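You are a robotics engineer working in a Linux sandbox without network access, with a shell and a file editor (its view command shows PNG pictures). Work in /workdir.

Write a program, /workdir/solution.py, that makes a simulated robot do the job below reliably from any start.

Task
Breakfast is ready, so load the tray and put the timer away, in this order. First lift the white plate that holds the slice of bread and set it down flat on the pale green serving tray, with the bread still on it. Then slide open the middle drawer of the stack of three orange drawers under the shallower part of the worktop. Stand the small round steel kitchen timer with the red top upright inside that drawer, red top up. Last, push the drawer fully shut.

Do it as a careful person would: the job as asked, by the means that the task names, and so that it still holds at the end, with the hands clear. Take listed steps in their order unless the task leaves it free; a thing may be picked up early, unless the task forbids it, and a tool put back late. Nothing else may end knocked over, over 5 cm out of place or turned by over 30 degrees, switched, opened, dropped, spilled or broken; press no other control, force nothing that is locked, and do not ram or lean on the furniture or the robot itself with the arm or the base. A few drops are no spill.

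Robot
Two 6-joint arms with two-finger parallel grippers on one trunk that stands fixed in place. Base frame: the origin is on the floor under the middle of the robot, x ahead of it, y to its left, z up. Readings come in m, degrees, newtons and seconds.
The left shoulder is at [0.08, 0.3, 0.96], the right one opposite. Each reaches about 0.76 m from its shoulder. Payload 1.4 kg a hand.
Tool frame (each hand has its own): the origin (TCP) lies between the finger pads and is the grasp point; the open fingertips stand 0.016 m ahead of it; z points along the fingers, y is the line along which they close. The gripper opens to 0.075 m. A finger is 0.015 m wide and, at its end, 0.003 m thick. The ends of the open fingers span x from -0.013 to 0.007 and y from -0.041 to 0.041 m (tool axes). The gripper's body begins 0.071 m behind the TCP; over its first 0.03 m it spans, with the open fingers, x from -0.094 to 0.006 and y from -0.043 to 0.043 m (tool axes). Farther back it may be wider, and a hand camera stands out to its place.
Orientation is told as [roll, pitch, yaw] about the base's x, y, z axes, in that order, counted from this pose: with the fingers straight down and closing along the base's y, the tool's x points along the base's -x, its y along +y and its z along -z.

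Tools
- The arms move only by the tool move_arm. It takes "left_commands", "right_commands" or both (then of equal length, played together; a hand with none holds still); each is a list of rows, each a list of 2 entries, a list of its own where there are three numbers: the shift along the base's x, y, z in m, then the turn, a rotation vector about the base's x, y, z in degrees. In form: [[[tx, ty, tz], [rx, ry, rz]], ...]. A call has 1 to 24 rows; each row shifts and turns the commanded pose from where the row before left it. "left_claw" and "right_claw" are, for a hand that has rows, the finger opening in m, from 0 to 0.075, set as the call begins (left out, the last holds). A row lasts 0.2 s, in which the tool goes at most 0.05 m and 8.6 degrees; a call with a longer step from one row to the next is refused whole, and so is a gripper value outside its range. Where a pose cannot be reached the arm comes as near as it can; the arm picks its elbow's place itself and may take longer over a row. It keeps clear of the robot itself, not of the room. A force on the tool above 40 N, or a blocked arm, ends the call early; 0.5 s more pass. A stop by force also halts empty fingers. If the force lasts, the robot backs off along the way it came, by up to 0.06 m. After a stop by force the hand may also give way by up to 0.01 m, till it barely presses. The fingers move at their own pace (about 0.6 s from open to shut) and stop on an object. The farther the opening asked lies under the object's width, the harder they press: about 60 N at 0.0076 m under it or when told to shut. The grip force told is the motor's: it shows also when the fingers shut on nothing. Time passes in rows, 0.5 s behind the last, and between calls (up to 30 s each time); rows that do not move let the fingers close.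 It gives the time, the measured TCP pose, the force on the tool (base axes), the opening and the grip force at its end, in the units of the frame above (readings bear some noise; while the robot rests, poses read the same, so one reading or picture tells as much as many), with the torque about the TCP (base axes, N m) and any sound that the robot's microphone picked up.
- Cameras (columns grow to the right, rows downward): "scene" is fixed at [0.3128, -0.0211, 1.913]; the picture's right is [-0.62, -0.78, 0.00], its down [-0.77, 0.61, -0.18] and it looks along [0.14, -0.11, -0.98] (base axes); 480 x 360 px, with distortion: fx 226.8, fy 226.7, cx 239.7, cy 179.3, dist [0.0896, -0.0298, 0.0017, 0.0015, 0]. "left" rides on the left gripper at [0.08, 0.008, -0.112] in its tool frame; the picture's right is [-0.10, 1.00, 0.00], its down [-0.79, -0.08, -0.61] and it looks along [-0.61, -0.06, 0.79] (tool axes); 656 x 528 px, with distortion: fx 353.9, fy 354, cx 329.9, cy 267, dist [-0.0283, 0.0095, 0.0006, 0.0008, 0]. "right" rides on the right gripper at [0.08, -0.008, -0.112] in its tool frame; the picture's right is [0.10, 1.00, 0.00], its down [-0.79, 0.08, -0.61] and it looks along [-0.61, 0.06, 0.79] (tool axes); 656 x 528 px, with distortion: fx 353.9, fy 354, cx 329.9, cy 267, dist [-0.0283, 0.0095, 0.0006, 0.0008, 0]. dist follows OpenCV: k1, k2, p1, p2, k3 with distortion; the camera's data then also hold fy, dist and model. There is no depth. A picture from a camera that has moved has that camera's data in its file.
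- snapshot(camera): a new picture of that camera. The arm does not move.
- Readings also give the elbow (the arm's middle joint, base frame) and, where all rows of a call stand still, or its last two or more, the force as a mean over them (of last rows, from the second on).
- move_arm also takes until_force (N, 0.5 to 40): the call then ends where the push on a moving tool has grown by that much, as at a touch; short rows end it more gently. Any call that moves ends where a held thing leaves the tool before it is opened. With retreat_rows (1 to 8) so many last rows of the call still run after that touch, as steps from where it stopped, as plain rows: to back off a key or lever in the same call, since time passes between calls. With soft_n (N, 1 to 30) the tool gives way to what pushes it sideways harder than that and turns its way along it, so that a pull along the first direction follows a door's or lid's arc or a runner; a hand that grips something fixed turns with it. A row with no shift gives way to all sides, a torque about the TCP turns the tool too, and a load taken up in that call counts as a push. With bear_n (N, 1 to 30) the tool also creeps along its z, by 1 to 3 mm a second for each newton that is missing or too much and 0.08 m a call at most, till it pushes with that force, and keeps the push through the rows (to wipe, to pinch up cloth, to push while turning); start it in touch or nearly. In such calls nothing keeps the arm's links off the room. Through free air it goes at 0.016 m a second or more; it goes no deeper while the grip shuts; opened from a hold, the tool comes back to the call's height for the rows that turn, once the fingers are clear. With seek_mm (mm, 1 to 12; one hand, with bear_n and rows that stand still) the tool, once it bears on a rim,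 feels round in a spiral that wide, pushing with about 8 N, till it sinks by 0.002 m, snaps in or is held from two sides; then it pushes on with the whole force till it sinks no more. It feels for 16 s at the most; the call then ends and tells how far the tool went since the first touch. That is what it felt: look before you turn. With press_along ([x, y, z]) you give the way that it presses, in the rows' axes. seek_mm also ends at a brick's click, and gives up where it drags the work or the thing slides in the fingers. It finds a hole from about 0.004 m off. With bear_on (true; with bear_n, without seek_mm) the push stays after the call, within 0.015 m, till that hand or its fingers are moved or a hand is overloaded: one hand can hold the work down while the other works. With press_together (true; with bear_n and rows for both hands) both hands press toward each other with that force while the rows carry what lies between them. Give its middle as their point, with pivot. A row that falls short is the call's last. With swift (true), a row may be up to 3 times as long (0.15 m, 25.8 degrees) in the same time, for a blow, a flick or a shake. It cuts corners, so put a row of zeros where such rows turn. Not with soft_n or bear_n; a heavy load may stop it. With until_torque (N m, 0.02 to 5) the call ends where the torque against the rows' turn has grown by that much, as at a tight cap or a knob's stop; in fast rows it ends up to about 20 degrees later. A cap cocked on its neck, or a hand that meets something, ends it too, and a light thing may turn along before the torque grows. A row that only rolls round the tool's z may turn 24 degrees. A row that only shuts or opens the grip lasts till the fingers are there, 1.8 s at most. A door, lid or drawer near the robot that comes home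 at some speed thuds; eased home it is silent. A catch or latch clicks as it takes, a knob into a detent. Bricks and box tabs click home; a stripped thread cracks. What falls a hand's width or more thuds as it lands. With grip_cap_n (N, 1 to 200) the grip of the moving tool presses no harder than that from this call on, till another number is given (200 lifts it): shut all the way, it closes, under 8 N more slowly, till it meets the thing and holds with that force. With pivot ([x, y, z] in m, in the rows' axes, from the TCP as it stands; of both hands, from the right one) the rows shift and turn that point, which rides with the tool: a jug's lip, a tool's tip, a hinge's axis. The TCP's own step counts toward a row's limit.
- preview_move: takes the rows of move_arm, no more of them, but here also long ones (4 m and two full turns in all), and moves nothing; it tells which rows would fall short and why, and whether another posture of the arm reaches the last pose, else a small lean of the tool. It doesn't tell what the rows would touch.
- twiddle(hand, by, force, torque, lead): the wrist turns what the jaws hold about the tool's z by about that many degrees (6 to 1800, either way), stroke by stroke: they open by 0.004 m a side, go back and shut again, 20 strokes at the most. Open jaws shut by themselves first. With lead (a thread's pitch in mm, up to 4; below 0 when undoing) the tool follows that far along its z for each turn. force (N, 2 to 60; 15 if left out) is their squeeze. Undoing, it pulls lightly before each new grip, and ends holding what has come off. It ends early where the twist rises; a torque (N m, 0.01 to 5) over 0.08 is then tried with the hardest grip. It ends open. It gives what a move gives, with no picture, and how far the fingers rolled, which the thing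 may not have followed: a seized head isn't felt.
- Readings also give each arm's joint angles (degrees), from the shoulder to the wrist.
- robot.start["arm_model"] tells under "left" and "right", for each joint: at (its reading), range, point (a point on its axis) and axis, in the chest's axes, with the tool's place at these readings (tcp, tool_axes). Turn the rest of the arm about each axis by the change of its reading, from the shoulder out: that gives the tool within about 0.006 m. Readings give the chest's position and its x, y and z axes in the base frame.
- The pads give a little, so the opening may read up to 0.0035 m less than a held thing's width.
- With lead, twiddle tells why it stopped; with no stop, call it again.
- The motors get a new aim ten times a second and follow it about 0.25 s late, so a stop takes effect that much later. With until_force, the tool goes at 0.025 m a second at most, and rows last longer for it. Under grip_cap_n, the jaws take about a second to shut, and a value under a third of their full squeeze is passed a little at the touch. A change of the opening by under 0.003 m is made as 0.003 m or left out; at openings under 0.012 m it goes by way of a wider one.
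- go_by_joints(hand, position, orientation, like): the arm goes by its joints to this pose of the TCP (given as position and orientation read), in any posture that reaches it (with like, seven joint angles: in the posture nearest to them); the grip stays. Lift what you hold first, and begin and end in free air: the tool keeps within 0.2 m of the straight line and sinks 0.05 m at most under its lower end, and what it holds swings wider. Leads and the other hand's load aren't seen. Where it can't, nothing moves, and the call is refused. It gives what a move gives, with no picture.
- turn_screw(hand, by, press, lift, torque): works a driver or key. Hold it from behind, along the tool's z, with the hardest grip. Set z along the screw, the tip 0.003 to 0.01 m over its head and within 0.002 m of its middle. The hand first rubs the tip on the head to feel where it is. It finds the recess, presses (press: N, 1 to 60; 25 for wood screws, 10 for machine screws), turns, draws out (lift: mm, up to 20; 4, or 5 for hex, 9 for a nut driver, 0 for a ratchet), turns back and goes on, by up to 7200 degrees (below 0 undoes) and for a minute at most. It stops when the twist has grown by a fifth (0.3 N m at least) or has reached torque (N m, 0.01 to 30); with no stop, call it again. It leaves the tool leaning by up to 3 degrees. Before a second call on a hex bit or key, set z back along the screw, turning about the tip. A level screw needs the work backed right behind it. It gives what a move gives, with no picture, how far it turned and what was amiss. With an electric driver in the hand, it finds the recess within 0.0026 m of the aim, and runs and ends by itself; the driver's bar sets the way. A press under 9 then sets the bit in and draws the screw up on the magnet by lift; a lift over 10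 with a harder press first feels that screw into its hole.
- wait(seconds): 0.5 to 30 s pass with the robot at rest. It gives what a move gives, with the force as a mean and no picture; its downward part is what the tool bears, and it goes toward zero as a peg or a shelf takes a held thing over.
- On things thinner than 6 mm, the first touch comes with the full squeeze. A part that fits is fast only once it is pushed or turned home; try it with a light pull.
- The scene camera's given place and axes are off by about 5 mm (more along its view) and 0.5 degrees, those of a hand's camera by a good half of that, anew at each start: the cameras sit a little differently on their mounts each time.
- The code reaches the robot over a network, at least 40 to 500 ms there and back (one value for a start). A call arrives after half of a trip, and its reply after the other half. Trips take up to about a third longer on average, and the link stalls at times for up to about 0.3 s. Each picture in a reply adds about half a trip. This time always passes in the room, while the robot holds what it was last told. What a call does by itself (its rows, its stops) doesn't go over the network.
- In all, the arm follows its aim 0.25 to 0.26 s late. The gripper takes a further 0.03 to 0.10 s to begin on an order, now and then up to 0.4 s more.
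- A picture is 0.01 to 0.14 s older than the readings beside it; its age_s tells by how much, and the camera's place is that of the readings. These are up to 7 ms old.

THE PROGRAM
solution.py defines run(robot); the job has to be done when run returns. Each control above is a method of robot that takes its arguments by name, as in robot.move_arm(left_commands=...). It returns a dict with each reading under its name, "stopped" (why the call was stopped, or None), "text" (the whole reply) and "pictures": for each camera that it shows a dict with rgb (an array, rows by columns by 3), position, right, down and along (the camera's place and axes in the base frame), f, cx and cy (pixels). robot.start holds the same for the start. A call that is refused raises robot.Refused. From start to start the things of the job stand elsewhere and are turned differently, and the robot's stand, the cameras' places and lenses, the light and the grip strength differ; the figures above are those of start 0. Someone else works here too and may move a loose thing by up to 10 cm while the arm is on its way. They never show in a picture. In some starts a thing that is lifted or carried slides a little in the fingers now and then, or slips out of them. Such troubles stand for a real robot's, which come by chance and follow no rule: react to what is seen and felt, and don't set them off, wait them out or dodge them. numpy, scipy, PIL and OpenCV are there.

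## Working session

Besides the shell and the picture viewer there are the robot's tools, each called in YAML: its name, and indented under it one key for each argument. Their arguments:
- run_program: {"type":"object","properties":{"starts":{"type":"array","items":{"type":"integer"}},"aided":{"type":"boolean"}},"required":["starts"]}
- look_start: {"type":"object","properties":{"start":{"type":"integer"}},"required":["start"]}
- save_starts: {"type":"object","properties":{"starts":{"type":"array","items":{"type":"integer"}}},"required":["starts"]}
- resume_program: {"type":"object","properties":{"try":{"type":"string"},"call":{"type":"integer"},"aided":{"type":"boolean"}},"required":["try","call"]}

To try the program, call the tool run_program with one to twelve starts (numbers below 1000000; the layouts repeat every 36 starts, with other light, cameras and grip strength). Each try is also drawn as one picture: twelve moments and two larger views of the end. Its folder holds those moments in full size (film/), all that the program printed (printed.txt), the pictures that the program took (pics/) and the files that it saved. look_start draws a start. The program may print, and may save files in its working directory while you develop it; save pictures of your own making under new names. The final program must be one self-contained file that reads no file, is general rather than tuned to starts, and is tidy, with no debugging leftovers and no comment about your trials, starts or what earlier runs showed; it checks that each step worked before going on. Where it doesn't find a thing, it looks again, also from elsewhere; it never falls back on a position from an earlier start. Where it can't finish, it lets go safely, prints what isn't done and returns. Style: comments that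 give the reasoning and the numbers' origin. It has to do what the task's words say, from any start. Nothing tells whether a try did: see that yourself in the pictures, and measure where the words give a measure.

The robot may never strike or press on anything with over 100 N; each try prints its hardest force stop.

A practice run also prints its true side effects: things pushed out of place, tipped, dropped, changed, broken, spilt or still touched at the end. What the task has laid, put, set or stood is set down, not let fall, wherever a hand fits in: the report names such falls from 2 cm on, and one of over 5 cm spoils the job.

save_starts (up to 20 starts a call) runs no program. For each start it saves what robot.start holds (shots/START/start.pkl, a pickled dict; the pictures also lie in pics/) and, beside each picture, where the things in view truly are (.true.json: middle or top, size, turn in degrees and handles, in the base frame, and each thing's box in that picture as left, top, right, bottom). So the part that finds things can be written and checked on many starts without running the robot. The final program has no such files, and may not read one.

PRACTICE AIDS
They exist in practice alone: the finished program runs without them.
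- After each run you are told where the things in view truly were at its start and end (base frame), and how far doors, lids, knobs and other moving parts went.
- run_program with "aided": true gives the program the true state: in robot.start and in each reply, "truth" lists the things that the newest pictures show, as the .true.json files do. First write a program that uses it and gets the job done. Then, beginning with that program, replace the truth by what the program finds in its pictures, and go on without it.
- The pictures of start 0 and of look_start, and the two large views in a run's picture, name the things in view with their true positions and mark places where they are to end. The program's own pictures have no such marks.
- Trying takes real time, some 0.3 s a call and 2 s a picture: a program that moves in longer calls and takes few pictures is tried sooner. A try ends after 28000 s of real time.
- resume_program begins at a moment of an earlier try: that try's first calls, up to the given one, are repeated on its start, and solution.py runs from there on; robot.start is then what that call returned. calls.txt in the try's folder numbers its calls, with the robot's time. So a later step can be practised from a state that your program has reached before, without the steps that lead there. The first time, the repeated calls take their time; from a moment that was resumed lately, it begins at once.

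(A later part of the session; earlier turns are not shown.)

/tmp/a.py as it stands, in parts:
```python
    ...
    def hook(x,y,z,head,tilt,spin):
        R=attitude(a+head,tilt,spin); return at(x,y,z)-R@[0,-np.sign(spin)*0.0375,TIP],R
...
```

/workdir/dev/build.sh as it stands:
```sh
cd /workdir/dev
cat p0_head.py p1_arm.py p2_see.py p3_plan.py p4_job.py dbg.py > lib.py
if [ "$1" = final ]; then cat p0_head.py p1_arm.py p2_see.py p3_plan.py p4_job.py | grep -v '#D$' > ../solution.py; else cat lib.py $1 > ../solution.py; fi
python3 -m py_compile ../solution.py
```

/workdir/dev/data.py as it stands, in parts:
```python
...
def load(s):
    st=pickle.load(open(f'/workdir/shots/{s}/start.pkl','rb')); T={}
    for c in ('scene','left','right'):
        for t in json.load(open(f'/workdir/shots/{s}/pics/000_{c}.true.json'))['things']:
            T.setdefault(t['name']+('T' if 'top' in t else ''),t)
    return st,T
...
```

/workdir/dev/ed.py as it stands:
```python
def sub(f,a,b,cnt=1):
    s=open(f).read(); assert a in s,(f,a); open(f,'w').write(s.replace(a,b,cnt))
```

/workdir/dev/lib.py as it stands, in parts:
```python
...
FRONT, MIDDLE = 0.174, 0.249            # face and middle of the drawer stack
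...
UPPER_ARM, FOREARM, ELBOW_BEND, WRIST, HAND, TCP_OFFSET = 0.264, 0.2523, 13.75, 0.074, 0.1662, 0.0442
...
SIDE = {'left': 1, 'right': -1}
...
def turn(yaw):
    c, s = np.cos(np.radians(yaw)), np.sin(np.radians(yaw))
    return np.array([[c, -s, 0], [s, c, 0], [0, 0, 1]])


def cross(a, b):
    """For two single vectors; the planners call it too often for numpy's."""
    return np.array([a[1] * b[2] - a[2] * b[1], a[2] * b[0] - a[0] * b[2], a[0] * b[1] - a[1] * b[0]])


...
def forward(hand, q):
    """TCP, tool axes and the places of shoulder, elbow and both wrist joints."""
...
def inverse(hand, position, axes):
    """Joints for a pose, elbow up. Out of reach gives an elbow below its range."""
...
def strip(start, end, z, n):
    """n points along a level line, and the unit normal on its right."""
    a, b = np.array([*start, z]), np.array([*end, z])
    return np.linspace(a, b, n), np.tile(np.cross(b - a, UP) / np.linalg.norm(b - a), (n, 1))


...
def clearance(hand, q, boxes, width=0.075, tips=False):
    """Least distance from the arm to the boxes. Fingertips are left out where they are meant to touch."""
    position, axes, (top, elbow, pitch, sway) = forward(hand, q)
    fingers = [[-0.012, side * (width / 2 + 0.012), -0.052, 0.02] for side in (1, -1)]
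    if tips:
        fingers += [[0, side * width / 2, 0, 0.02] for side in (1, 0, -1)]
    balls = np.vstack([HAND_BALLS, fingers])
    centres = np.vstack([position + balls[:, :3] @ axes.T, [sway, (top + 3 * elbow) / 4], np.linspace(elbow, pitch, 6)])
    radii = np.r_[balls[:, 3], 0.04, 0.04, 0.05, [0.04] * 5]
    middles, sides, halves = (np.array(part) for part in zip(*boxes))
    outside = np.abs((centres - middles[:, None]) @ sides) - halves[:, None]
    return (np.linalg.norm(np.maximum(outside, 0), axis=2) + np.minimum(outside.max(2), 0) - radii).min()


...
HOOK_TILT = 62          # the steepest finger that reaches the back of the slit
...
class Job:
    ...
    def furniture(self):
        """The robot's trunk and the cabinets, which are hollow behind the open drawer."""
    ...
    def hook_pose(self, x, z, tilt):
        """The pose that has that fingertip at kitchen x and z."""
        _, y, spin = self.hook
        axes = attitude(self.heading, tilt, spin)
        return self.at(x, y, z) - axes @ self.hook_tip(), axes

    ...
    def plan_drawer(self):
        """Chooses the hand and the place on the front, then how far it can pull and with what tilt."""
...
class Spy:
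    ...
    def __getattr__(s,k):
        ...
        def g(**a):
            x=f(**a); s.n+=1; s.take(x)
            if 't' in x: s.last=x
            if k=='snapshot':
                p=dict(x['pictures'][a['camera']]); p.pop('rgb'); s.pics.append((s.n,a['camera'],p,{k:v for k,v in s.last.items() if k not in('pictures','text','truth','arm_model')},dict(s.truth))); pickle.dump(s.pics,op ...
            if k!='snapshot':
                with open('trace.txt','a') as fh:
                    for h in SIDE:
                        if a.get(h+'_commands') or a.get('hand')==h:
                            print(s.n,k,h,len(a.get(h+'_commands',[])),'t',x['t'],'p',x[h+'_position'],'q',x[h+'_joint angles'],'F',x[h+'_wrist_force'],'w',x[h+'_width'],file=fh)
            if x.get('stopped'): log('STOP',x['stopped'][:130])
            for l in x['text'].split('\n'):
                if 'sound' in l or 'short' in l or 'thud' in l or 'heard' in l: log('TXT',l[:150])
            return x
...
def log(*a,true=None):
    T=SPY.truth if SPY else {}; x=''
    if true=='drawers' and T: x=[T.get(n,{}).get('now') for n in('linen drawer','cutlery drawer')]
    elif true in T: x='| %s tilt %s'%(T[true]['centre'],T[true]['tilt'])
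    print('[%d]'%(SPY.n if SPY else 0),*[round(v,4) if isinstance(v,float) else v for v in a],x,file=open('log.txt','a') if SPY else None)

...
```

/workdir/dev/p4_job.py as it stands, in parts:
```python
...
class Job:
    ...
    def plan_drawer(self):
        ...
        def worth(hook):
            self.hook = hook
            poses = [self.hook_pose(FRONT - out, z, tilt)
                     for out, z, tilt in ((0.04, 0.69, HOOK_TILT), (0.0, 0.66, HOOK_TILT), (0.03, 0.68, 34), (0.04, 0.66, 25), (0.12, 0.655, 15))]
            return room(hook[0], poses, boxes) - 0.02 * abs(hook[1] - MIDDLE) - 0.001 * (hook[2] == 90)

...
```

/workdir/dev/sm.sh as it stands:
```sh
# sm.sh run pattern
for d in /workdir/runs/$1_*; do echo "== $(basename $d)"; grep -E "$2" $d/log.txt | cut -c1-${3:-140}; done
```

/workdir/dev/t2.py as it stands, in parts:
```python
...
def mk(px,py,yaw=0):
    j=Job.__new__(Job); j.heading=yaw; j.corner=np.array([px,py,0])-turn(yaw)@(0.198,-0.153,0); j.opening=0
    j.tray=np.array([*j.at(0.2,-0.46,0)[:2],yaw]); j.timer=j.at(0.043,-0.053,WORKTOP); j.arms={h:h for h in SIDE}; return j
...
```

View /workdir/pics/t.png

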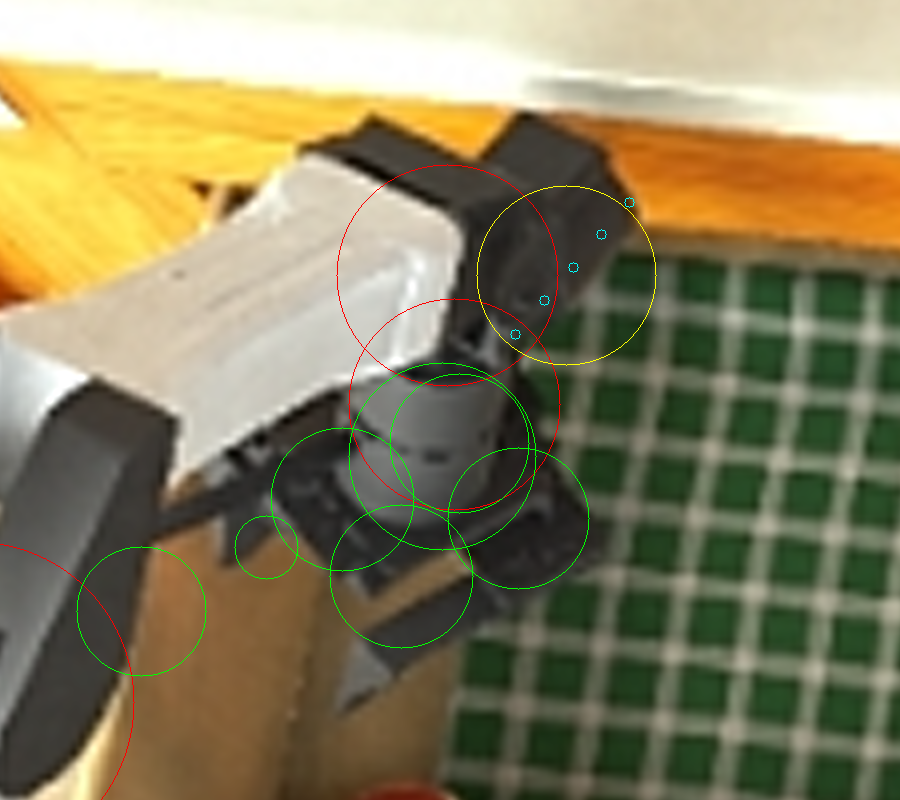

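```bash
cd /workdir/dev; cat > /tmp/e.py <<'E'
from ed import sub
sub('dbg.py',"""if 'sound' in l or 'short' in l or 'thud' in l or 'heard' in l: log('TXT',l[:150])""",
"""if l.strip() and not l.startswith(('t:','left_','right_','chest','stops so far','stopped','left joints allow','right joints allow','picture','truth')): log('TXT',l[:150])""")
sub('p3_plan.py',"""    centres = np.vstack([position + balls[:, :3] @ axes.T, [sway, (top + 3 * elbow) / 4], np.linspace(elbow, pitch, 6)])
    radii = np.r_[balls[:, 3], 0.04, 0.04, 0.05, [0.04] * 5]
""","""    # The motor that sways the hand stands 0.12 m out of the back of the wrist.
    motor = sway + 0.086 * cross(sway - pitch, turn(q[0]) @ Y) / WRIST
    centres = np.vstack([position + balls[:, :3] @ axes.T, [sway, motor, (top + 3 * elbow) / 4], np.linspace(elbow, pitch, 6)])
    radii = np.r_[balls[:, 3], 0.04, 0.038, 0.04, 0.05, [0.04] * 5]
""")
E
PYTHONPATH=. python3 /tmp/e.py; bash build.sh; cat t2.py; cat > t18.py <<'E'
# least clearance of the wrist motor in real traces
from lib import *
import lib,glob,re,sys,pickle,os
lib.log=lambda *a,**k:None
for d in sorted(glob.glob('/workdir/runs/%s_*'%sys.argv[1])):
    P=pickle.load(open(d+'/pics.pkl','rb')); T=P[0][4]
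    if 'side plate' not in T: continue
    p=T['side plate']; h=p.get('turn',p.get('turned',-90))
    j=Job.__new__(Job); j.heading=0 if abs(p['centre'][0]-0.417)>0.01 else -45
    j.corner=np.append(p['centre'][:2],0)+turn(j.heading)@(-0.198,0.153,0); j.opening=0
    B=j.furniture(); m,s,hf=(np.array(x) for x in zip(*B)); res=[]
    for l in open(d+'/trace.txt'):
        g=re.match(r'(\d+) \w+ (\w+) .* q (\[.*?\])',l)
        if not g: continue
        hand=g[2]; r=eval(g[3]); sd=SIDE[hand]; q=np.array([-sd*r[0],r[1],r[3],r[4],sd*(r[5]-90),-sd*r[6]])
        pos,ax,(top,el,pitch,sway)=forward(hand,q); motor=sway + 0.086 * cross(sway - pitch, turn(q[0]) @ Y) / WRIST
        o=np.abs(((motor-m)[:,None]@s)[:,0])-hf
        res.append((round((np.linalg.norm(np.maximum(o,0),axis=1)+np.minimum(o.max(1),0)).min()-0.038,3),int(g[1])))
    print(os.path.basename(d),sorted(res)[:6])
E
python3 t18.py 049; python3 t18.py 044;  python3 t18.py 050
```

```text
from lib import *
import time,sys
def mk(px,py,yaw=0):
    j=Job.__new__(Job); j.heading=yaw; j.corner=np.array([px,py,0])-turn(yaw)@(0.198,-0.153,0); j.opening=0
    j.tray=np.array([*j.at(0.2,-0.46,0)[:2],yaw]); j.timer=j.at(0.043,-0.053,WORKTOP); j.arms={h:h for h in SIDE}; return j
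import lib; lib.log=lambda *a,**k:None
L=[(0.417,-0.502,-45),(0.6,-0.26,0),(0.65,-0.26,0),(0.65,-0.21,0),(0.65,-0.16,0),(0.65,-0.06,0),(0.65,0.14,0),(0.7,-0.21,0),(0.7,-0.11,0),(0.7,-0.01,0),(0.75,-0.16,0),(0.75,-0.06,0)]
def f(p): return '%.3f/%.3f %s%d'%(p[0],p[1],p[2][0],p[3])
if __name__=='__main__':
  for px,py,yaw in L[int(sys.argv[1])::2]:
    j=mk(px,py,yaw); j.plan_drawer(); j.opening=j.pull-0.01
    inside = [j.at(x, MIDDLE + y, DRAWER_FLOOR) for y in (0, 0.05, -0.05) for x in (0.04, 0.07, 0.01)]
    relay=j.at(0.05,-0.05,WORKTOP); out=[]
    for dx,dy in ((0,0),(0.007,0.003),(0,-0.1),(0.06,-0.08),(0.1,0)):
        j.timer=j.at(0.043+dx,-0.053+dy,WORKTOP); p=j.plan_timer(inside); s=f(p)
        if min(p[:2])<0.005 and np.hypot(dx,dy)>0.02: s+=' -> '+f(j.plan_timer([relay]))
        out.append(s)
    print((px,py),j.hook[0][0],j.pull,j.pull_tilt,' | '.join(out),flush=True)
049_start2039 [(0.004, 99), (0.007, 89), (0.015, 98), (0.019, 88), (0.028, 97), (0.03, 87)]
049_start3044 [(-0.003, 71), (0.008, 70), (0.01, 81), (0.02, 69), (0.02, 80), (0.024, 85)]
049_start3049 [(-0.004, 76), (-0.001, 86), (0.008, 75), (0.009, 85), (0.021, 74), (0.021, 84)]
049_start3055 [(-0.01, 85), (0.004, 84), (0.016, 83), (0.017, 74), (0.019, 89), (0.023, 88)]
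044_start3024 [(0.002, 102), (0.004, 92), (0.012, 101), (0.015, 91), (0.019, 106), (0.023, 100)]
044_start3025 [(0.012, 102), (0.014, 111), (0.026, 101), (0.027, 110), (0.038, 100), (0.04, 109)]
044_start3027 [(0.031, 75), (0.041, 84), (0.042, 74), (0.052, 73), (0.053, 83), (0.06, 88)]
044_start3028 [(-0.003, 77), (0.005, 86), (0.01, 76), (0.018, 85), (0.023, 75), (0.027, 90)]
044_start3044 [(0.003, 74), (0.01, 83), (0.015, 73), (0.016, 87), (0.019, 86), (0.022, 82)]
044_start3049 [(0.002, 74), (0.009, 83), (0.014, 73), (0.02, 82), (0.023, 87), (0.026, 72)]
044_start3050 [(0.013, 127), (0.016, 117), (0.018, 131), (0.02, 130), (0.023, 126), (0.025, 116)]
044_start3051 [(0.005, 82), (0.007, 72), (0.014, 81), (0.019, 71), (0.025, 80), (0.031, 70)]
044_start3052 [(0.0, 73), (0.001, 82), (0.012, 72), (0.015, 81), (0.021, 86), (0.024, 71)]
044_start3053 [(-0.002, 67), (0.01, 76), (0.011, 66), (0.022, 75), (0.024, 65), (0.026, 80)]
044_start3055 [(-0.01, 76), (-0.005, 86), (0.003, 75), (0.008, 85), (0.017, 74), (0.02, 90)]
044_start3059 [(-0.003, 85), (0.002, 75), (0.008, 84), (0.015, 74), (0.02, 89), (0.022, 83)]
050_start4033 [(0.003, 76), (0.009, 130), (0.011, 86), (0.011, 96), (0.016, 75), (0.019, 136)]
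050_start4035 [(0.036, 58), (0.04, 393), (0.044, 367), (0.046, 48), (0.048, 57), (0.05, 375)]
050_start4038 [(0.001, 46), (0.001, 55), (0.006, 93), (0.006, 141), (0.013, 54), (0.015, 45)]
050_start4040 [(-0.01, 190), (-0.01, 191), (-0.005, 60), (-0.005, 97), (-0.005, 127), (-0.005, 161)]
050_start4052 [(-0.032, 83), (-0.005, 40), (0.009, 39), (0.009, 49), (0.021, 48), (0.022, 38)]
050_start4063 [(-0.008, 50), (0.006, 49), (0.016, 40), (0.018, 54), (0.02, 48), (0.021, 53)]
```

```bash
cd /workdir/dev; cat > t19.py <<'E'
from t2 import *
for px,py,yaw in L:
    j=mk(px,py,yaw)
    lib.log=lambda *a,**k:print(*a,end=' ')
    try: j.plan_drawer()
    except Unfinished as e: print(e,end=' ')
    B=j.furniture()
    print((px,py),[round(1000*clearance(j.hook[0],inverse(j.hook[0],*j.hook_pose(FRONT-o,z,t)),B)) for o,z,t in ((0.04, 0.69, HOOK_TILT), (0.0, 0.66, HOOK_TILT), (-0.015,0.68,45),(-0.01,0.68,38), (0.03, 0.68, 34), (0.04, 0.66, 25), (0.12, 0.655, 15))])
E
python3 t19.py; grep -v feel ../runs/049_start3055/log.txt | sed -n '/plan drawer/,/squeeze/p' | cut -c1-130
```

```text
plan drawer ('right', 0.169, 90) 0.031806777560976225 pull 0.37 20 (0.417, -0.502) [73, 34, 5, 2, 38, 38, 82]
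plan drawer ('left', 0.20900000000000002, -90) 0.032847231180249015 pull 0.31 -10 (0.6, -0.26) [74, 34, 5, 2, 38, 34, 81]
plan drawer ('left', 0.169, -90) 0.03253171033723108 pull 0.35 0 (0.65, -0.26) [70, 34, 5, 2, 38, 34, 44]
plan drawer ('left', 0.169, -90) 0.029055585707070838 pull 0.35 0 (0.65, -0.21) [74, 34, 5, 2, 38, 31, 49]
plan drawer ('left', 0.169, -90) 0.025863529943489876 pull 0.35 0 (0.65, -0.16) [74, 34, 5, 2, 38, 27, 56]
plan drawer ('left', 0.36900000000000005, 90) 0.02554808672482308 pull 0.37 0 (0.65, -0.06) [74, 34, 5, 2, 38, 29, 76]
plan drawer ('left', 0.24900000000000003, 90) 0.03340677756097622 pull 0.37 10 (0.65, 0.14) [74, 34, 5, 2, 38, 34, 83]
plan drawer ('left', 0.169, -90) 0.027414129027635067 pull 0.37 10 (0.7, -0.21) [74, 34, 5, 2, 38, 29, 53]
plan drawer ('left', 0.169, -90) 0.022505230487219526 pull 0.37 10 (0.7, -0.11) [74, 34, 5, 2, 36, 24, 67]
plan drawer ('left', 0.36900000000000005, 90) 0.027017512710192808 pull 0.37 20 (0.7, -0.01) [74, 34, 5, 2, 38, 30, 78]
plan drawer ('left', 0.169, -90) 0.023885579176444138 pull 0.37 20 (0.75, -0.16) [74, 34, 5, 2, 37, 25, 62]
plan drawer ('left', 0.32900000000000007, 90) 0.022239878386658415 pull 0.37 20 (0.75, -0.06) [74, 34, 5, 2, 37, 25, 70]
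[35] plan drawer ('left', 0.24900000000000003, -90) 0.0344 
[35] pull 0.37 20 
[35] travel left [-13.  79.  97. -58.  10.  85.] direct 
[50] front [0.1746 0.2529 0.6466] [-12.4, 1.8, 8.4] [-0.0, 0.0]
[65] slit [0.1958 0.249  0.6936] 0.0211 [-16.6, 1.0, 10.9] [-0.0, 0.0]
[66] top [0.1935 0.2488 0.6935] False [7.8, -1.9, -3.7] [0.0005, 0.0]
[66]    step 62.4002 [0.1935 0.2488 0.6935] [7.8, -1.9, -3.7] [0.0005, 0.0]
[67]    step 58.9001 [0.193  0.2485 0.6931] [-0.9, -0.7, 0.8] [0.0006, 0.0]
[68]    step 56.6037 [0.1933 0.2489 0.6927] [-7.4, -1.6, -0.1] [0.0007, -0.0]
[69]    step 55.8038 [0.1931 0.2488 0.6926] [-4.2, -0.7, -2.1] [0.0009, -0.0]
[70]    step 52.3011 [0.1891 0.2486 0.6929] [2.7, -0.9, -0.2] [0.0016, 0.0]
[71]    step 49.3037 [0.1892 0.2484 0.6928] [-3.8, -1.1, 0.2] [0.0019, -0.0]
[72]    step 46.5041 [0.1873 0.2486 0.6928] [-3.7, 0.0, 1.2] [0.0033, -0.0]
[73]    step 42.7024 [0.1858 0.2485 0.6924] [-8.4, 0.2, 5.2] [0.0051, -0.0]
[74]    step 38.7004 [0.1838 0.2485 0.6916] [-5.9, -0.2, 5.8] [0.0069, -0.0]
[75] flat [0.1836 0.2476 0.6976] [0.4, 1.0, 1.7] [0.0066, -0.0]
[76] in [0.1935 0.2494 0.6962] [-6.3, 0.7, 5.0] [0.0064, -0.0]
[77] top [0.1931 0.248  0.6894] True [-5.9, 1.0, 8.3] [0.0064, -0.0]
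[77]    step 61.7 [0.1931 0.248  0.6894] [-5.9, 1.0, 8.3] [0.0064, -0.0]
[78]    step 58.2001 [0.1953 0.2487 0.6889] [0.2, 0.2, 1.3] [0.0064, -0.0]
[79]    step 54.7015 [0.1942 0.2483 0.689 ] [1.0, 1.0, 0.2] [0.0068, -0.0]
[80]    step 51.4006 [0.1934 0.2493 0.6882] [-2.5, 0.0, 2.0] [0.0081, -0.0]
[81]    step 47.6003 [0.1918 0.2489 0.6866] [-7.5, 0.5, 5.2] [0.0103, -0.0]
[82]    step 43.4008 [0.1901 0.2489 0.6851] [-6.6, -0.7, 4.4] [0.0124, -0.0]
[83]    step 38.8004 [0.1875 0.2486 0.6826] [-10.5, 0.1, 7.7] [0.0148, -0.0]
[84]    step 34.2021 [0.1855 0.2486 0.6814] [-10.2, 0.4, 8.0] [0.0169, -0.0]
[85]    step 29.0039 [0.1825 0.2488 0.6805] [-13.8, 1.7, 8.0] [0.0188, -0.0]
[86] lever [0.1818 0.2451 0.6816] [3.7, -1.2, 0.1] [0.0233, -0.0]
[87] lever [0.1316 0.2452 0.6811] [4.4, -0.2, -2.4] [0.0725, -0.0]
[88] stood [0.1412 0.25   0.6813] [-10.0, 0.6, 2.8] [0.0726, -0.0]
[89] deep [0.142  0.2482 0.6693] [-9.0, 1.8, 1.6] [0.0726, -0.0]
[90] out [0.046  0.2464 0.6583] 0.0556 4.5 [3.2, -0.2, 1.7] [0.1532, -0.0]
[91] out [-0.1452  0.2466  0.6583] -0.1344 3.4364 [3.6, -0.8, -2.3] [0.3457, -0.0]
[92] out [-0.1781  0.2475  0.6604] -0.1744 2.2333 [3.8, 0.8, -2.4] [0.3779, -0.0]
[94] squeeze 0.0342 51.1 0.3733 [0.3732, -0.0]
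```

```bash
cd /workdir/dev; grep -h 'plan drawer' ../runs/04[1-9]*/log.txt ../runs/050*/log.txt | sed 's/^\[[0-9]*\]//' | sort | cut -c1-50 | uniq -c; sed -i 's/- 0.02 \* abs(hook\[1\] - MIDDLE)/- 0.12 * abs(hook[1] - MIDDLE)/' p4_job.py; bash build.sh; python3 t19.py | cut -c1-100
```

```text
     65  plan drawer ('left', 0.24900000000000003, -90) 0.
      4  plan drawer ('left', 0.24900000000000003, 90) 0.0
      2  plan drawer ('right', 0.129, 90) 0.0303 
      2  plan drawer ('right', 0.129, 90) 0.0304 
plan drawer ('right', 0.169, 90) 0.023806777560976225 pull 0.37 20 (0.417, -0.502) [73, 34, 5, 2, 38
plan drawer ('left', 0.24900000000000003, -90) 0.030500918475942124 pull 0.31 -10 (0.6, -0.26) [74, 
plan drawer ('left', 0.24900000000000003, -90) 0.02869389981241852 pull 0.35 0 (0.65, -0.26) [74, 34
plan drawer ('left', 0.24900000000000003, -90) 0.025767604645228637 pull 0.35 0 (0.65, -0.21) [74, 3
plan drawer ('left', 0.24900000000000003, -90) 0.02345339319702647 pull 0.35 0 (0.65, -0.16) [74, 34
plan drawer ('left', 0.24900000000000003, 90) 0.021875494679943156 pull 0.35 0 (0.65, -0.06) [74, 34
plan drawer ('left', 0.24900000000000003, 90) 0.03340677756097622 pull 0.37 10 (0.65, 0.14) [74, 34,
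plan drawer ('left', 0.24900000000000003, -90) 0.02493252367084327 pull 0.37 10 (0.7, -0.21) [74, 34
plan drawer ('left', 0.24900000000000003, -90) 0.02183782321426157 pull 0.37 10 (0.7, -0.11) [74, 34
plan drawer ('left', 0.24900000000000003, 90) 0.02326328850556929 pull 0.37 10 (0.7, -0.01) [74, 34,
plan drawer ('left', 0.24900000000000003, -90) 0.022749706040615856 pull 0.37 20 (0.75, -0.16) [74, 
plan drawer ('left', 0.24900000000000003, -90) 0.02139902545477961 pull 0.37 20 (0.75, -0.06) [74, 3
```

run_program:
  starts: [3055,3053,3027,3049]
  aided: true

```text
start 3055: the program ran to its end; ended at 306 s after 195 calls; force stops 0; side effects: none; picture: runs/052_start3055/film.png
truly, at the start (base frame, m): side plate middle [0.75, -0.16, 0.924], turned -90.0 degrees; serving tray top [0.747, -0.472, 0.917], turned -7.0 degrees; linen drawer middle [0.913, 0.242, 0.535], slid to 0.0 (shut 0.0, open 0.4); kitchen timer middle [0.595, -0.06, 0.931], turned -90.0 degrees; dial middle [0.595, -0.06, 0.962], turned to 0.0 degrees (shut 0.0, open 355.0); utensil drawer middle [0.757, -0.283, 0.767], slid to 0.0 (shut 0.0, open 0.4); slice of bread middle [0.749, -0.16, 0.927]; serving tray middle [0.747, -0.472, 0.923], turned -8.0 degrees; disposal switch middle [0.73, 0.533, 0.77], turned to -7.0 degrees (shut -7.0, open 7.0)
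truly, at the end (base frame, m): side plate middle [0.779, -0.471, 0.927], turned -109.0 degrees; serving tray top [0.747, -0.472, 0.917], turned -7.0 degrees; linen drawer middle [0.913, 0.242, 0.535], slid to 0.0 (shut 0.0, open 0.4); kitchen timer middle [0.928, 0.283, 0.47], turned -1.0 degrees
truly, parts that move: linen drawer slides from 0 (shut) to 400 (open) mm: 0 at the start, 0 to 378.8 on the way, 0 at the end; dial turns from 0 (shut) to 355 (open) degrees: 0 at the start, 0 to 0.4 on the way, 0.4 at the end; utensil drawer slides from 0 (shut) to 400 (open) mm: 0 at the start, 0 to 0 on the way, 0 at the end; disposal switch turns from -7 (shut) to 7 (open) degrees: -7 at the start, -7 to -7 on the way, -7 at the end; kettle switch turns from 0 (shut) to 14 (open) degrees: 0 at the start, 0 to 0 on the way, 0 at the end; tea drawer slides from 0 (shut) to 400 (open) mm: 0 at the start, 0 to 0 on the way, 0 at the end; cutlery drawer slides from 0 (shut) to 400 (open) mm: 0 at the start, 0 to 6.4 on the way, -0 at the end; pan drawer slides from 0 (shut) to 400 (open) mm: 0 at the start, 0 to 0 on the way, 0 at the end

start 3053: the program ran to its end; ended at 308 s after 189 calls; force stops 0; side effects: none; picture: runs/052_start3053/film.png
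truly, at the start (base frame, m): side plate middle [0.65, -0.26, 0.924], turned -90.0 degrees; serving tray top [0.671, -0.58, 0.917], turned 4.0 degrees; linen drawer middle [0.813, 0.142, 0.535], slid to 0.0 (shut 0.0, open 0.4); kitchen timer middle [0.495, -0.16, 0.931], turned -90.0 degrees; dial middle [0.495, -0.16, 0.962], turned to 0.0 degrees (shut 0.0, open 355.0); slice of bread middle [0.649, -0.26, 0.927]; disposal switch middle [0.63, 0.433, 0.77], turned to -7.0 degrees (shut -7.0, open 7.0); utensil drawer middle [0.657, -0.383, 0.767], slid to 0.0 (shut 0.0, open 0.4); serving tray middle [0.671, -0.58, 0.923], turned 3.0 degrees
truly, at the end (base frame, m): side plate middle [0.698, -0.569, 0.927], turned -102.0 degrees; serving tray top [0.671, -0.58, 0.917], turned 4.0 degrees; linen drawer middle [0.813, 0.142, 0.535], slid to 0.0 (shut 0.0, open 0.4); kitchen timer middle [0.917, 0.126, 0.47], turned -61.0 degrees
truly, parts that move: linen drawer slides from 0 (shut) to 400 (open) mm: 0 at the start, 0 to 371.2 on the way, 0 at the end; dial turns from 0 (shut) to 355 (open) degrees: 0 at the start, 0 to 0 on the way, 0 at the end; disposal switch turns from -7 (shut) to 7 (open) degrees: -7 at the start, -7 to -7 on the way, -7 at the end; utensil drawer slides from 0 (shut) to 400 (open) mm: 0 at the start, 0 to 0 on the way, 0 at the end; kettle switch turns from 0 (shut) to 14 (open) degrees: 0 at the start, 0 to 0 on the way, 0 at the end; kitchen scale tare button slides from 0 (shut) to 2 (open) mm: -0 at the start, -0 to -0 on the way, -0 at the end; kettle lid turns from 0 (shut) to 82 (open) degrees: -0 at the start, -0 to -0 on the way, -0 at the end; cutlery drawer slides from 0 (shut) to 400 (open) mm: 0 at the start, 0 to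 0 on the way, -0 at the end

start 3027: the program ran to its end; ended at 370 s after 202 calls; force stops 0; side effects: none; picture: runs/052_start3027/film.png
truly, at the start (base frame, m): side plate middle [0.417, -0.502, 0.924], turned -135.0 degrees; serving tray top [0.24, -0.735, 0.917], turned -43.0 degrees; linen drawer middle [0.816, -0.333, 0.535], slid to 0.0 (shut 0.0, open 0.4); kitchen timer middle [0.378, -0.322, 0.931], turned -135.0 degrees; serving tray middle [0.24, -0.735, 0.923], turned -44.0 degrees; utensil drawer middle [0.335, -0.595, 0.767], slid to 0.0 (shut 0.0, open 0.4); slice of bread middle [0.416, -0.502, 0.927]; kettle switch middle [0.4, -0.877, 0.952], turned to 0.0 degrees (shut 0.0, open 14.0); dial middle [0.378, -0.322, 0.962], turned to 0.0 degrees (shut 0.0, open 355.0); kettle middle [0.485, -0.929, 1.028], turned -135.0 degrees; kettle base middle [0.508, -0.907, 0.925], turned -135.0 degrees; tea drawer middle [-0.024, -0.953, 0.767], slid to 0.0 (shut 0.0, open 0.4)
truly, at the end (base frame, m): side plate middle [0.27, -0.758, 0.927], turned -148.0 degrees; serving tray top [0.24, -0.735, 0.917], turned -43.0 degrees; linen drawer middle [0.816, -0.333, 0.535], slid to 0.0 (shut 0.0, open 0.4); serving tray middle [0.24, -0.735, 0.923], turned -44.0 degrees; slice of bread middle [0.272, -0.759, 0.93]; utensil drawer middle [0.335, -0.595, 0.767], slid to 0.0 (shut 0.0, open 0.4); kettle switch middle [0.4, -0.877, 0.952], turned to 0.0 degrees (shut 0.0, open 14.0)
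truly, parts that move: linen drawer slides from 0 (shut) to 400 (open) mm: 0 at the start, 0 to 372.9 on the way, 0 at the end; utensil drawer slides from 0 (shut) to 400 (open) mm: 0 at the start, 0 to 0 on the way, 0 at the end; kettle switch turns from 0 (shut) to 14 (open) degrees: 0 at the start, 0 to 0 on the way, 0 at the end; dial turns from 0 (shut) to 355 (open) degrees: 0 at the start, 0 to 0.2 on the way, 0.2 at the end; tea drawer slides from 0 (shut) to 400 (open) mm: 0 at the start, 0 to 0 on the way, 0 at the end; kettle lid turns from 0 (shut) to 82 (open) degrees: -0 at the start, -0 to -0 on the way, -0 at the end; kitchen scale tare button slides from 0 (shut) to 2 (open) mm: -0 at the start, -0 to -0 on the way, -0 at the end; cutlery drawer slides from 0 (shut) to 400 (open) mm: 0 at the start, 0 to 0 on the way, -0 at the end

start 3049: the program ran to its end; ended at 291 s after 194 calls; force stops 0; side effects: none; picture: runs/052_start3049/film.png
truly, at the start (base frame, m): side plate middle [0.65, -0.26, 0.924], turned -90.0 degrees; serving tray top [0.687, -0.54, 0.917], turned -2.0 degrees; linen drawer middle [0.813, 0.142, 0.535], slid to 0.0 (shut 0.0, open 0.4); kitchen timer middle [0.495, -0.16, 0.931], turned -90.0 degrees; dial middle [0.495, -0.16, 0.962], turned to 0.0 degrees (shut 0.0, open 355.0); slice of bread middle [0.649, -0.26, 0.927]; utensil drawer middle [0.657, -0.383, 0.767], slid to 0.0 (shut 0.0, open 0.4); serving tray middle [0.687, -0.54, 0.923], turned -3.0 degrees
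truly, at the end (base frame, m): side plate middle [0.739, -0.541, 0.927], turned -108.0 degrees; serving tray top [0.687, -0.54, 0.917], turned -2.0 degrees; linen drawer middle [0.813, 0.142, 0.535], slid to 0.0 (shut 0.0, open 0.4); kitchen timer middle [0.888, 0.143, 0.47], turned -60.0 degrees
truly, parts that move: linen drawer slides from 0 (shut) to 400 (open) mm: 0 at the start, 0 to 363.1 on the way, 0 at the end; dial turns from 0 (shut) to 355 (open) degrees: 0 at the start, 0 to 0 on the way, 0 at the end; utensil drawer slides from 0 (shut) to 400 (open) mm: 0 at the start, 0 to 0 on the way, 0 at the end; kettle switch turns from 0 (shut) to 14 (open) degrees: 0 at the start, 0 to 0 on the way, 0 at the end; tea drawer slides from 0 (shut) to 400 (open) mm: 0 at the start, 0 to 0 on the way, 0 at the end; kettle lid turns from 0 (shut) to 82 (open) degrees: -0 at the start, -0 to -0 on the way, -0 at the end; disposal switch turns from -7 (shut) to 7 (open) degrees: -7 at the start, -7 to -7 on the way, -7 at the end; cutlery drawer slides from 0 (shut) to 400 (open) mm: 0 at the start, 0 to 0 on the way, -0 at the end
```

```bash
cd /workdir/dev; bash sm.sh 052 'STOP|TXT|plan timer|seek|drag|floor|plan relay' 170
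```

```text
== 052_start3027
[5] TXT taken 
[6] TXT taken 
[7] TXT taken 
[8] TXT taken 
[11] TXT taken 
[12] TXT taken 
[14] TXT taken 
[15] TXT taken 
[20] TXT taken 
[24] TXT taken 
[31] TXT taken 
[32] TXT taken 
[33] TXT taken 
[34] TXT taken 
[99] TXT taken 
[99] plan timer [ 0.044  -0.0531  0.914 ] [0. 0. 1.] 39/27 r(-1,35)>(-16,35) l0 
[105] TXT taken 
[107] TXT taken 
[109] TXT taken 
[139] floor [ 0.5764 -0.1303  0.4723] True | [0.576, -0.132, 0.47] tilt 3
[147] TXT taken 
== 052_start3049
[5] TXT taken 
[6] TXT taken 
[7] TXT taken 
[8] TXT taken 
[12] TXT taken 
[13] TXT taken 
[15] TXT taken 
[16] TXT taken 
[21] TXT taken 
[25] TXT taken 
[31] TXT taken 
[32] TXT taken 
[33] TXT taken 
[34] TXT taken 
[97] TXT taken 
[97] plan timer [ 0.0376 -0.0506  0.914 ] [0. 0. 1.] 39/39 l(-45,50)>(-15,50) l0 
[101] TXT taken 
[103] TXT taken 
[105] TXT taken 
[137] floor [0.5359 0.1397 0.4678] True | [0.524, 0.144, 0.471] tilt 3
[144] TXT taken 
[160] TXT heard: thud 
== 052_start3053
[5] TXT taken 
[6] TXT taken 
[7] TXT taken 
[8] TXT taken 
[12] TXT taken 
[13] TXT taken 
[15] TXT taken 
[16] TXT taken 
[21] TXT taken 
[25] TXT taken 
[31] TXT taken 
[32] TXT taken 
[33] TXT taken 
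[34] TXT taken 
[89] TXT taken 
[89] plan timer [ 0.0415 -0.0511  0.914 ] [0. 0. 1.] 12/39 l(-46,50)>(-16,50) l0 
[93] TXT taken 
[95] TXT taken 
[97] TXT taken 
[130] floor [0.5525 0.1252 0.4667] True | [0.543, 0.127, 0.47] tilt 3
[138] TXT taken 
== 052_start3055
[5] TXT taken 
[6] TXT taken 
[7] TXT taken 
[8] TXT taken 
[12] TXT taken 
[13] TXT taken 
[15] TXT taken 
[16] TXT taken 
[21] TXT taken 
[25] TXT taken 
[32] TXT taken 
[33] TXT taken 
[34] TXT taken 
[35] TXT taken 
[99] TXT taken 
[99] plan timer [ 0.0474 -0.0494  0.914 ] [0. 0. 1.] 39/31 l(-31,50)>(59,50) l0 
[104] TXT taken 
[106] TXT taken 
[108] TXT taken 
[138] floor [0.5509 0.2949 0.4754] True | [0.545, 0.284, 0.47] tilt 2
[145] TXT taken 
[163] TXT heard: thud 
```

```bash
cd /workdir/dev; sed -i "s/'picture','truth'/'picture','truth','taken'/" dbg.py; for s in 3049 3055 3053; do grep -v -E 'feel|taken' ../runs/052_start$s/log.txt | sed -n '/half shut/,$p' | cut -c1-120; done; grep -A1 -E '^(15[7-9]|16[01]) ' ../runs/052_start3049/trace.txt | cut -c1-160; grep -l 'thud' ../runs/04[1-4]*/log.txt | wc -l;  ls -d ../runs/04[1-4]* | wc -l
```

```text
[150] half shut [0.0817 0.2533 0.6556] [0.1615, -0.0]
[152] squeeze 0.0324 50.0 0.1625 [0.1629, -0.0]
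[156] before [-0.0183  0.2455  0.6576] [0.1629, -0.0]
[158] pushed [0.1403 0.2451 0.6523] [0.0289, -0.0]
[160] TXT heard: thud 
[160] home [0.1697 0.2454 0.6502] [-11.0, 0.8, 7.5] [-0.0, -0.0]
[174] front [0.1701 0.249  0.6487] [-14.1, 1.6, 9.5] [-0.0, -0.0]
[189] front [0.17   0.2487 0.7331] [-12.1, 1.5, 7.0] [0.0, -0.0]
[191] travel left [ 80. -25. 125.  45.   0.   0.] [-10.  49. 126. -39.  22.  60.] 
[153] half shut [0.0776 0.2516 0.6437] [0.1738, -0.0]
[155] squeeze 0.0336 50.8 0.1764 [0.1812, -0.0]
[159] before [-0.0126  0.25    0.6626] [0.1814, -0.0]
[161] pushed [0.1444 0.2533 0.6565] [0.0307, -0.0]
[163] TXT heard: thud 
[163] home [0.1757 0.2543 0.6562] [-14.4, 0.6, 9.3] [-0.0, -0.0]
[176] front [0.175  0.2489 0.6473] [-13.6, 0.9, 9.9] [-0.0, -0.0]
[190] front [0.1759 0.2489 0.7379] [-15.3, 0.9, 7.6] [0.0, -0.0]
[192] travel left [ 80. -25. 125.  45.   0.   0.] direct 
[144] half shut [0.066  0.2512 0.6591] [0.1628, -0.0]
[146] squeeze 0.0308 58.3 0.1614 [0.1634, -0.0]
[150] before [-0.036   0.2474  0.6557] [0.1634, -0.0]
[152] pushed [0.1201 0.2487 0.6488] [0.0325, -0.0]
[154] home [0.153  0.2488 0.6473] [-7.8, 0.3, 4.5] [-0.0, -0.0]
[169] front [0.1535 0.2509 0.649 ] [-14.5, 1.5, 8.9] [-0.0, -0.0]
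[184] front [0.1537 0.2495 0.7312] [-13.6, 2.2, 7.9] [0.0, -0.0]
[186] travel left [ 80. -25. 125.  45.   0.   0.] [ 26.  36. 123. -16.   5.  32.] 
157 move_arm left 15 t 242.5 p [0.4835, 0.1467, 0.6319] q [34.5, 74.8, 0.0, 114.4, -57.8, 117.7, -68.5] F [-4.2, -0.5, 6.0] w 0.0748
   lag 0.010 [0.007 0.006 0.002] ang 1.5 [ 1.1  0.5 -0.6 -1.3  0.2  0.9] None
158 move_arm left 13 t 245.8 p [0.5615, 0.1466, 0.6273] q [29.0, 83.2, 0.0, 96.3, -57.0, 115.2, -75.8] F [-5.7, 0.1, 7.0] w 0.0752
   lag 0.008 [ 0.005  0.006 -0.001] ang 0.6 [ 0.9  0.5 -0.8  0.1 -0.2  0.3] None
159 move_arm left 24 t 251.3 p [0.5801, 0.1468, 0.626] q [28.0, 84.6, 0.0, 91.0, -53.3, 114.7, -76.7] F [-5.6, -0.7, 5.2] w 0.0748
   lag 0.006 [ 0.003  0.005 -0.002] ang 0.3 [ 1.9  1.2 -4.3  2.4 -1.4  0.5] None
160 move_arm left 17 t 255.2 p [0.5909, 0.147, 0.6251] q [27.2, 85.5, 0.0, 87.9, -51.5, 114.1, -76.9] F [-11.0, 0.8, 7.5] w 0.0748
   lag 0.010 [0.008 0.006 0.001] ang 0.4 [ 1.2  0.2 -1.3  0.8 -0.8  0.4] None
161 move_arm left 5 t 256.8 p [0.5701, 0.1506, 0.6284] q [28.2, 83.8, 0.0, 94.4, -56.5, 115.4, -75.4] F [1.1, -0.2, -2.4] w 0.0752
   lag 0.010 [ 0.003 -0.003  0.01 ] ang 1.2 [-0.2 -1.2  0.8 -0.8  0.2  0.1] None
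14
42
```

```bash
cd /workdir/dev; grep -h 'plan plate' ../runs/04[1-9]*/log.txt ../runs/052*/log.txt | awk '{print $NF}' | sort -n | tr '\n' ' '; echo; grep -h -E 'plan timer.*0\.914|plan relay' ../runs/04[1-4]*/log.txt | cut -c1-150 | head -8; cat h1.py
```

```text
0.0048 0.0048 0.0081 0.0255 0.0255 0.0255 0.0256 0.0261 0.0262 0.0262 0.0264 0.0267 0.0267 0.0267 0.0269 0.027 0.0271 0.0274 0.0277 0.0277 0.0278 0.0278 0.028 0.0281 0.0283 0.0283 0.0284 0.0284 0.0284 0.0284 0.0285 0.0287 0.0287 0.0289 0.0289 0.029 0.0292 0.0293 0.0299 0.0302 0.0305 0.0305 0.0307 0.0325 0.0332 0.0347 0.0348 0.0351 0.0368 0.0369 
[129] plan timer (0.04, 0.04, 'right', 34, 11.544164604627202, 21.43544038382538, array([ 0.5512, -0.1071,  0.914 ])) 
[123] plan timer (0.04, 0.04, 'right', 26, 10.93409166229966, 18.209486095990798, array([ 0.5055, -0.1534,  0.914 ])) 
[104] plan timer (0.04, -0.012367502203958375, 'right', 50, 24.066742533021422, 32.772366787856456, array([0.6092, 0.0536, 0.914 ])) 
[101] plan timer (-0.006737958242105284, 0.037007892379173526, 'right', 62, 9.585196264354416, 32.79802425900063, array([0.609 , 0.0538, 0.914 ])) 

def truth_timer(): return np.array(SPY.truth['kitchen timer']['centre'])
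def drop(job, rng):
    inside = [job.at(x, MIDDLE + y, DRAWER_FLOOR) for y in (0, 0.05, -0.05) for x in (0.04, 0.07, 0.01)]
    for _ in range(3):
        job.timer = job.locate('timer', job.see_timer, 0.4)
        taking, putting, hand, tilt, heading, inward, spot = job.plan_timer(inside)
        arm = job.arms[hand]
        if job.take_timer(arm, attitude(heading, tilt, 0)): break
        job.back_off(arm)
    up = arm.position + 0.03*UP
    job.carry(arm, up, arm.axes)
    p = job.at(0.04, 0.22, up[2])
    job.carry(arm, p, attitude(inward, tilt + rng.uniform(-45, 25), rng.uniform(-30,30)))
    arm.go(job.at(0.04, 0.3, up[2]), claw=OPEN, step=0.015)
    job.park(arm)
    return arm
def run(robot):
    robot = spy(robot)
    rng = np.random.default_rng(int(robot.start['pictures']['scene']['rgb'].sum()))
    job = Job(robot); job.survey()
    job.tray = job.locate('tray', job.see_tray, 0.35)
    job.timer = job.locate('timer', job.see_timer, 0.4)
    job.open_drawer()
    drop(job, rng)
    job.look('scene')
    arm = job.arms['left']
    job.timer = None
    for x, t in ((-0.05, -15), (-0.04, 10)):
        try: job.travel(arm, inverse('left', job.at(x, MIDDLE, 0.76), attitude(job.heading, t, 0)), claw=OPEN); job.look('left')
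        except Unfinished as e: log(e)
    c = truth_timer(); log('timer', job.local(c), job.opening, SPY.truth['kitchen timer'])
    if c[2] < 0.3: return
    job.timer = None
    boxes = job.furniture() + job.drawer()
    opts = []
    for h in range(0, 360, 20):
        for t in (10, 30, 45):
            a = attitude(h, t, 0); p = c - 0.1*a[:, 2]
            if room('left', [(p + z*UP, a) for z in (0, 0.07, 0.14, 0.22)], boxes) > 0.012: opts.append((h, t))
    log('opts', opts)
    for k in rng.permutation(len(opts))[:3]:
        a = attitude(*opts[k], 0); p = c - 0.1*a[:, 2]
        try: job.travel(arm, inverse('left', p + 0.22*UP, a), claw=OPEN)
        except Unfinished as e: log(e); continue
        arm.go(p + 0.05*UP, a); job.look('left')
        arm.go(p, a); job.look('left')
        arm.go(p + 0.22*UP, a)
    job.park(arm)
```

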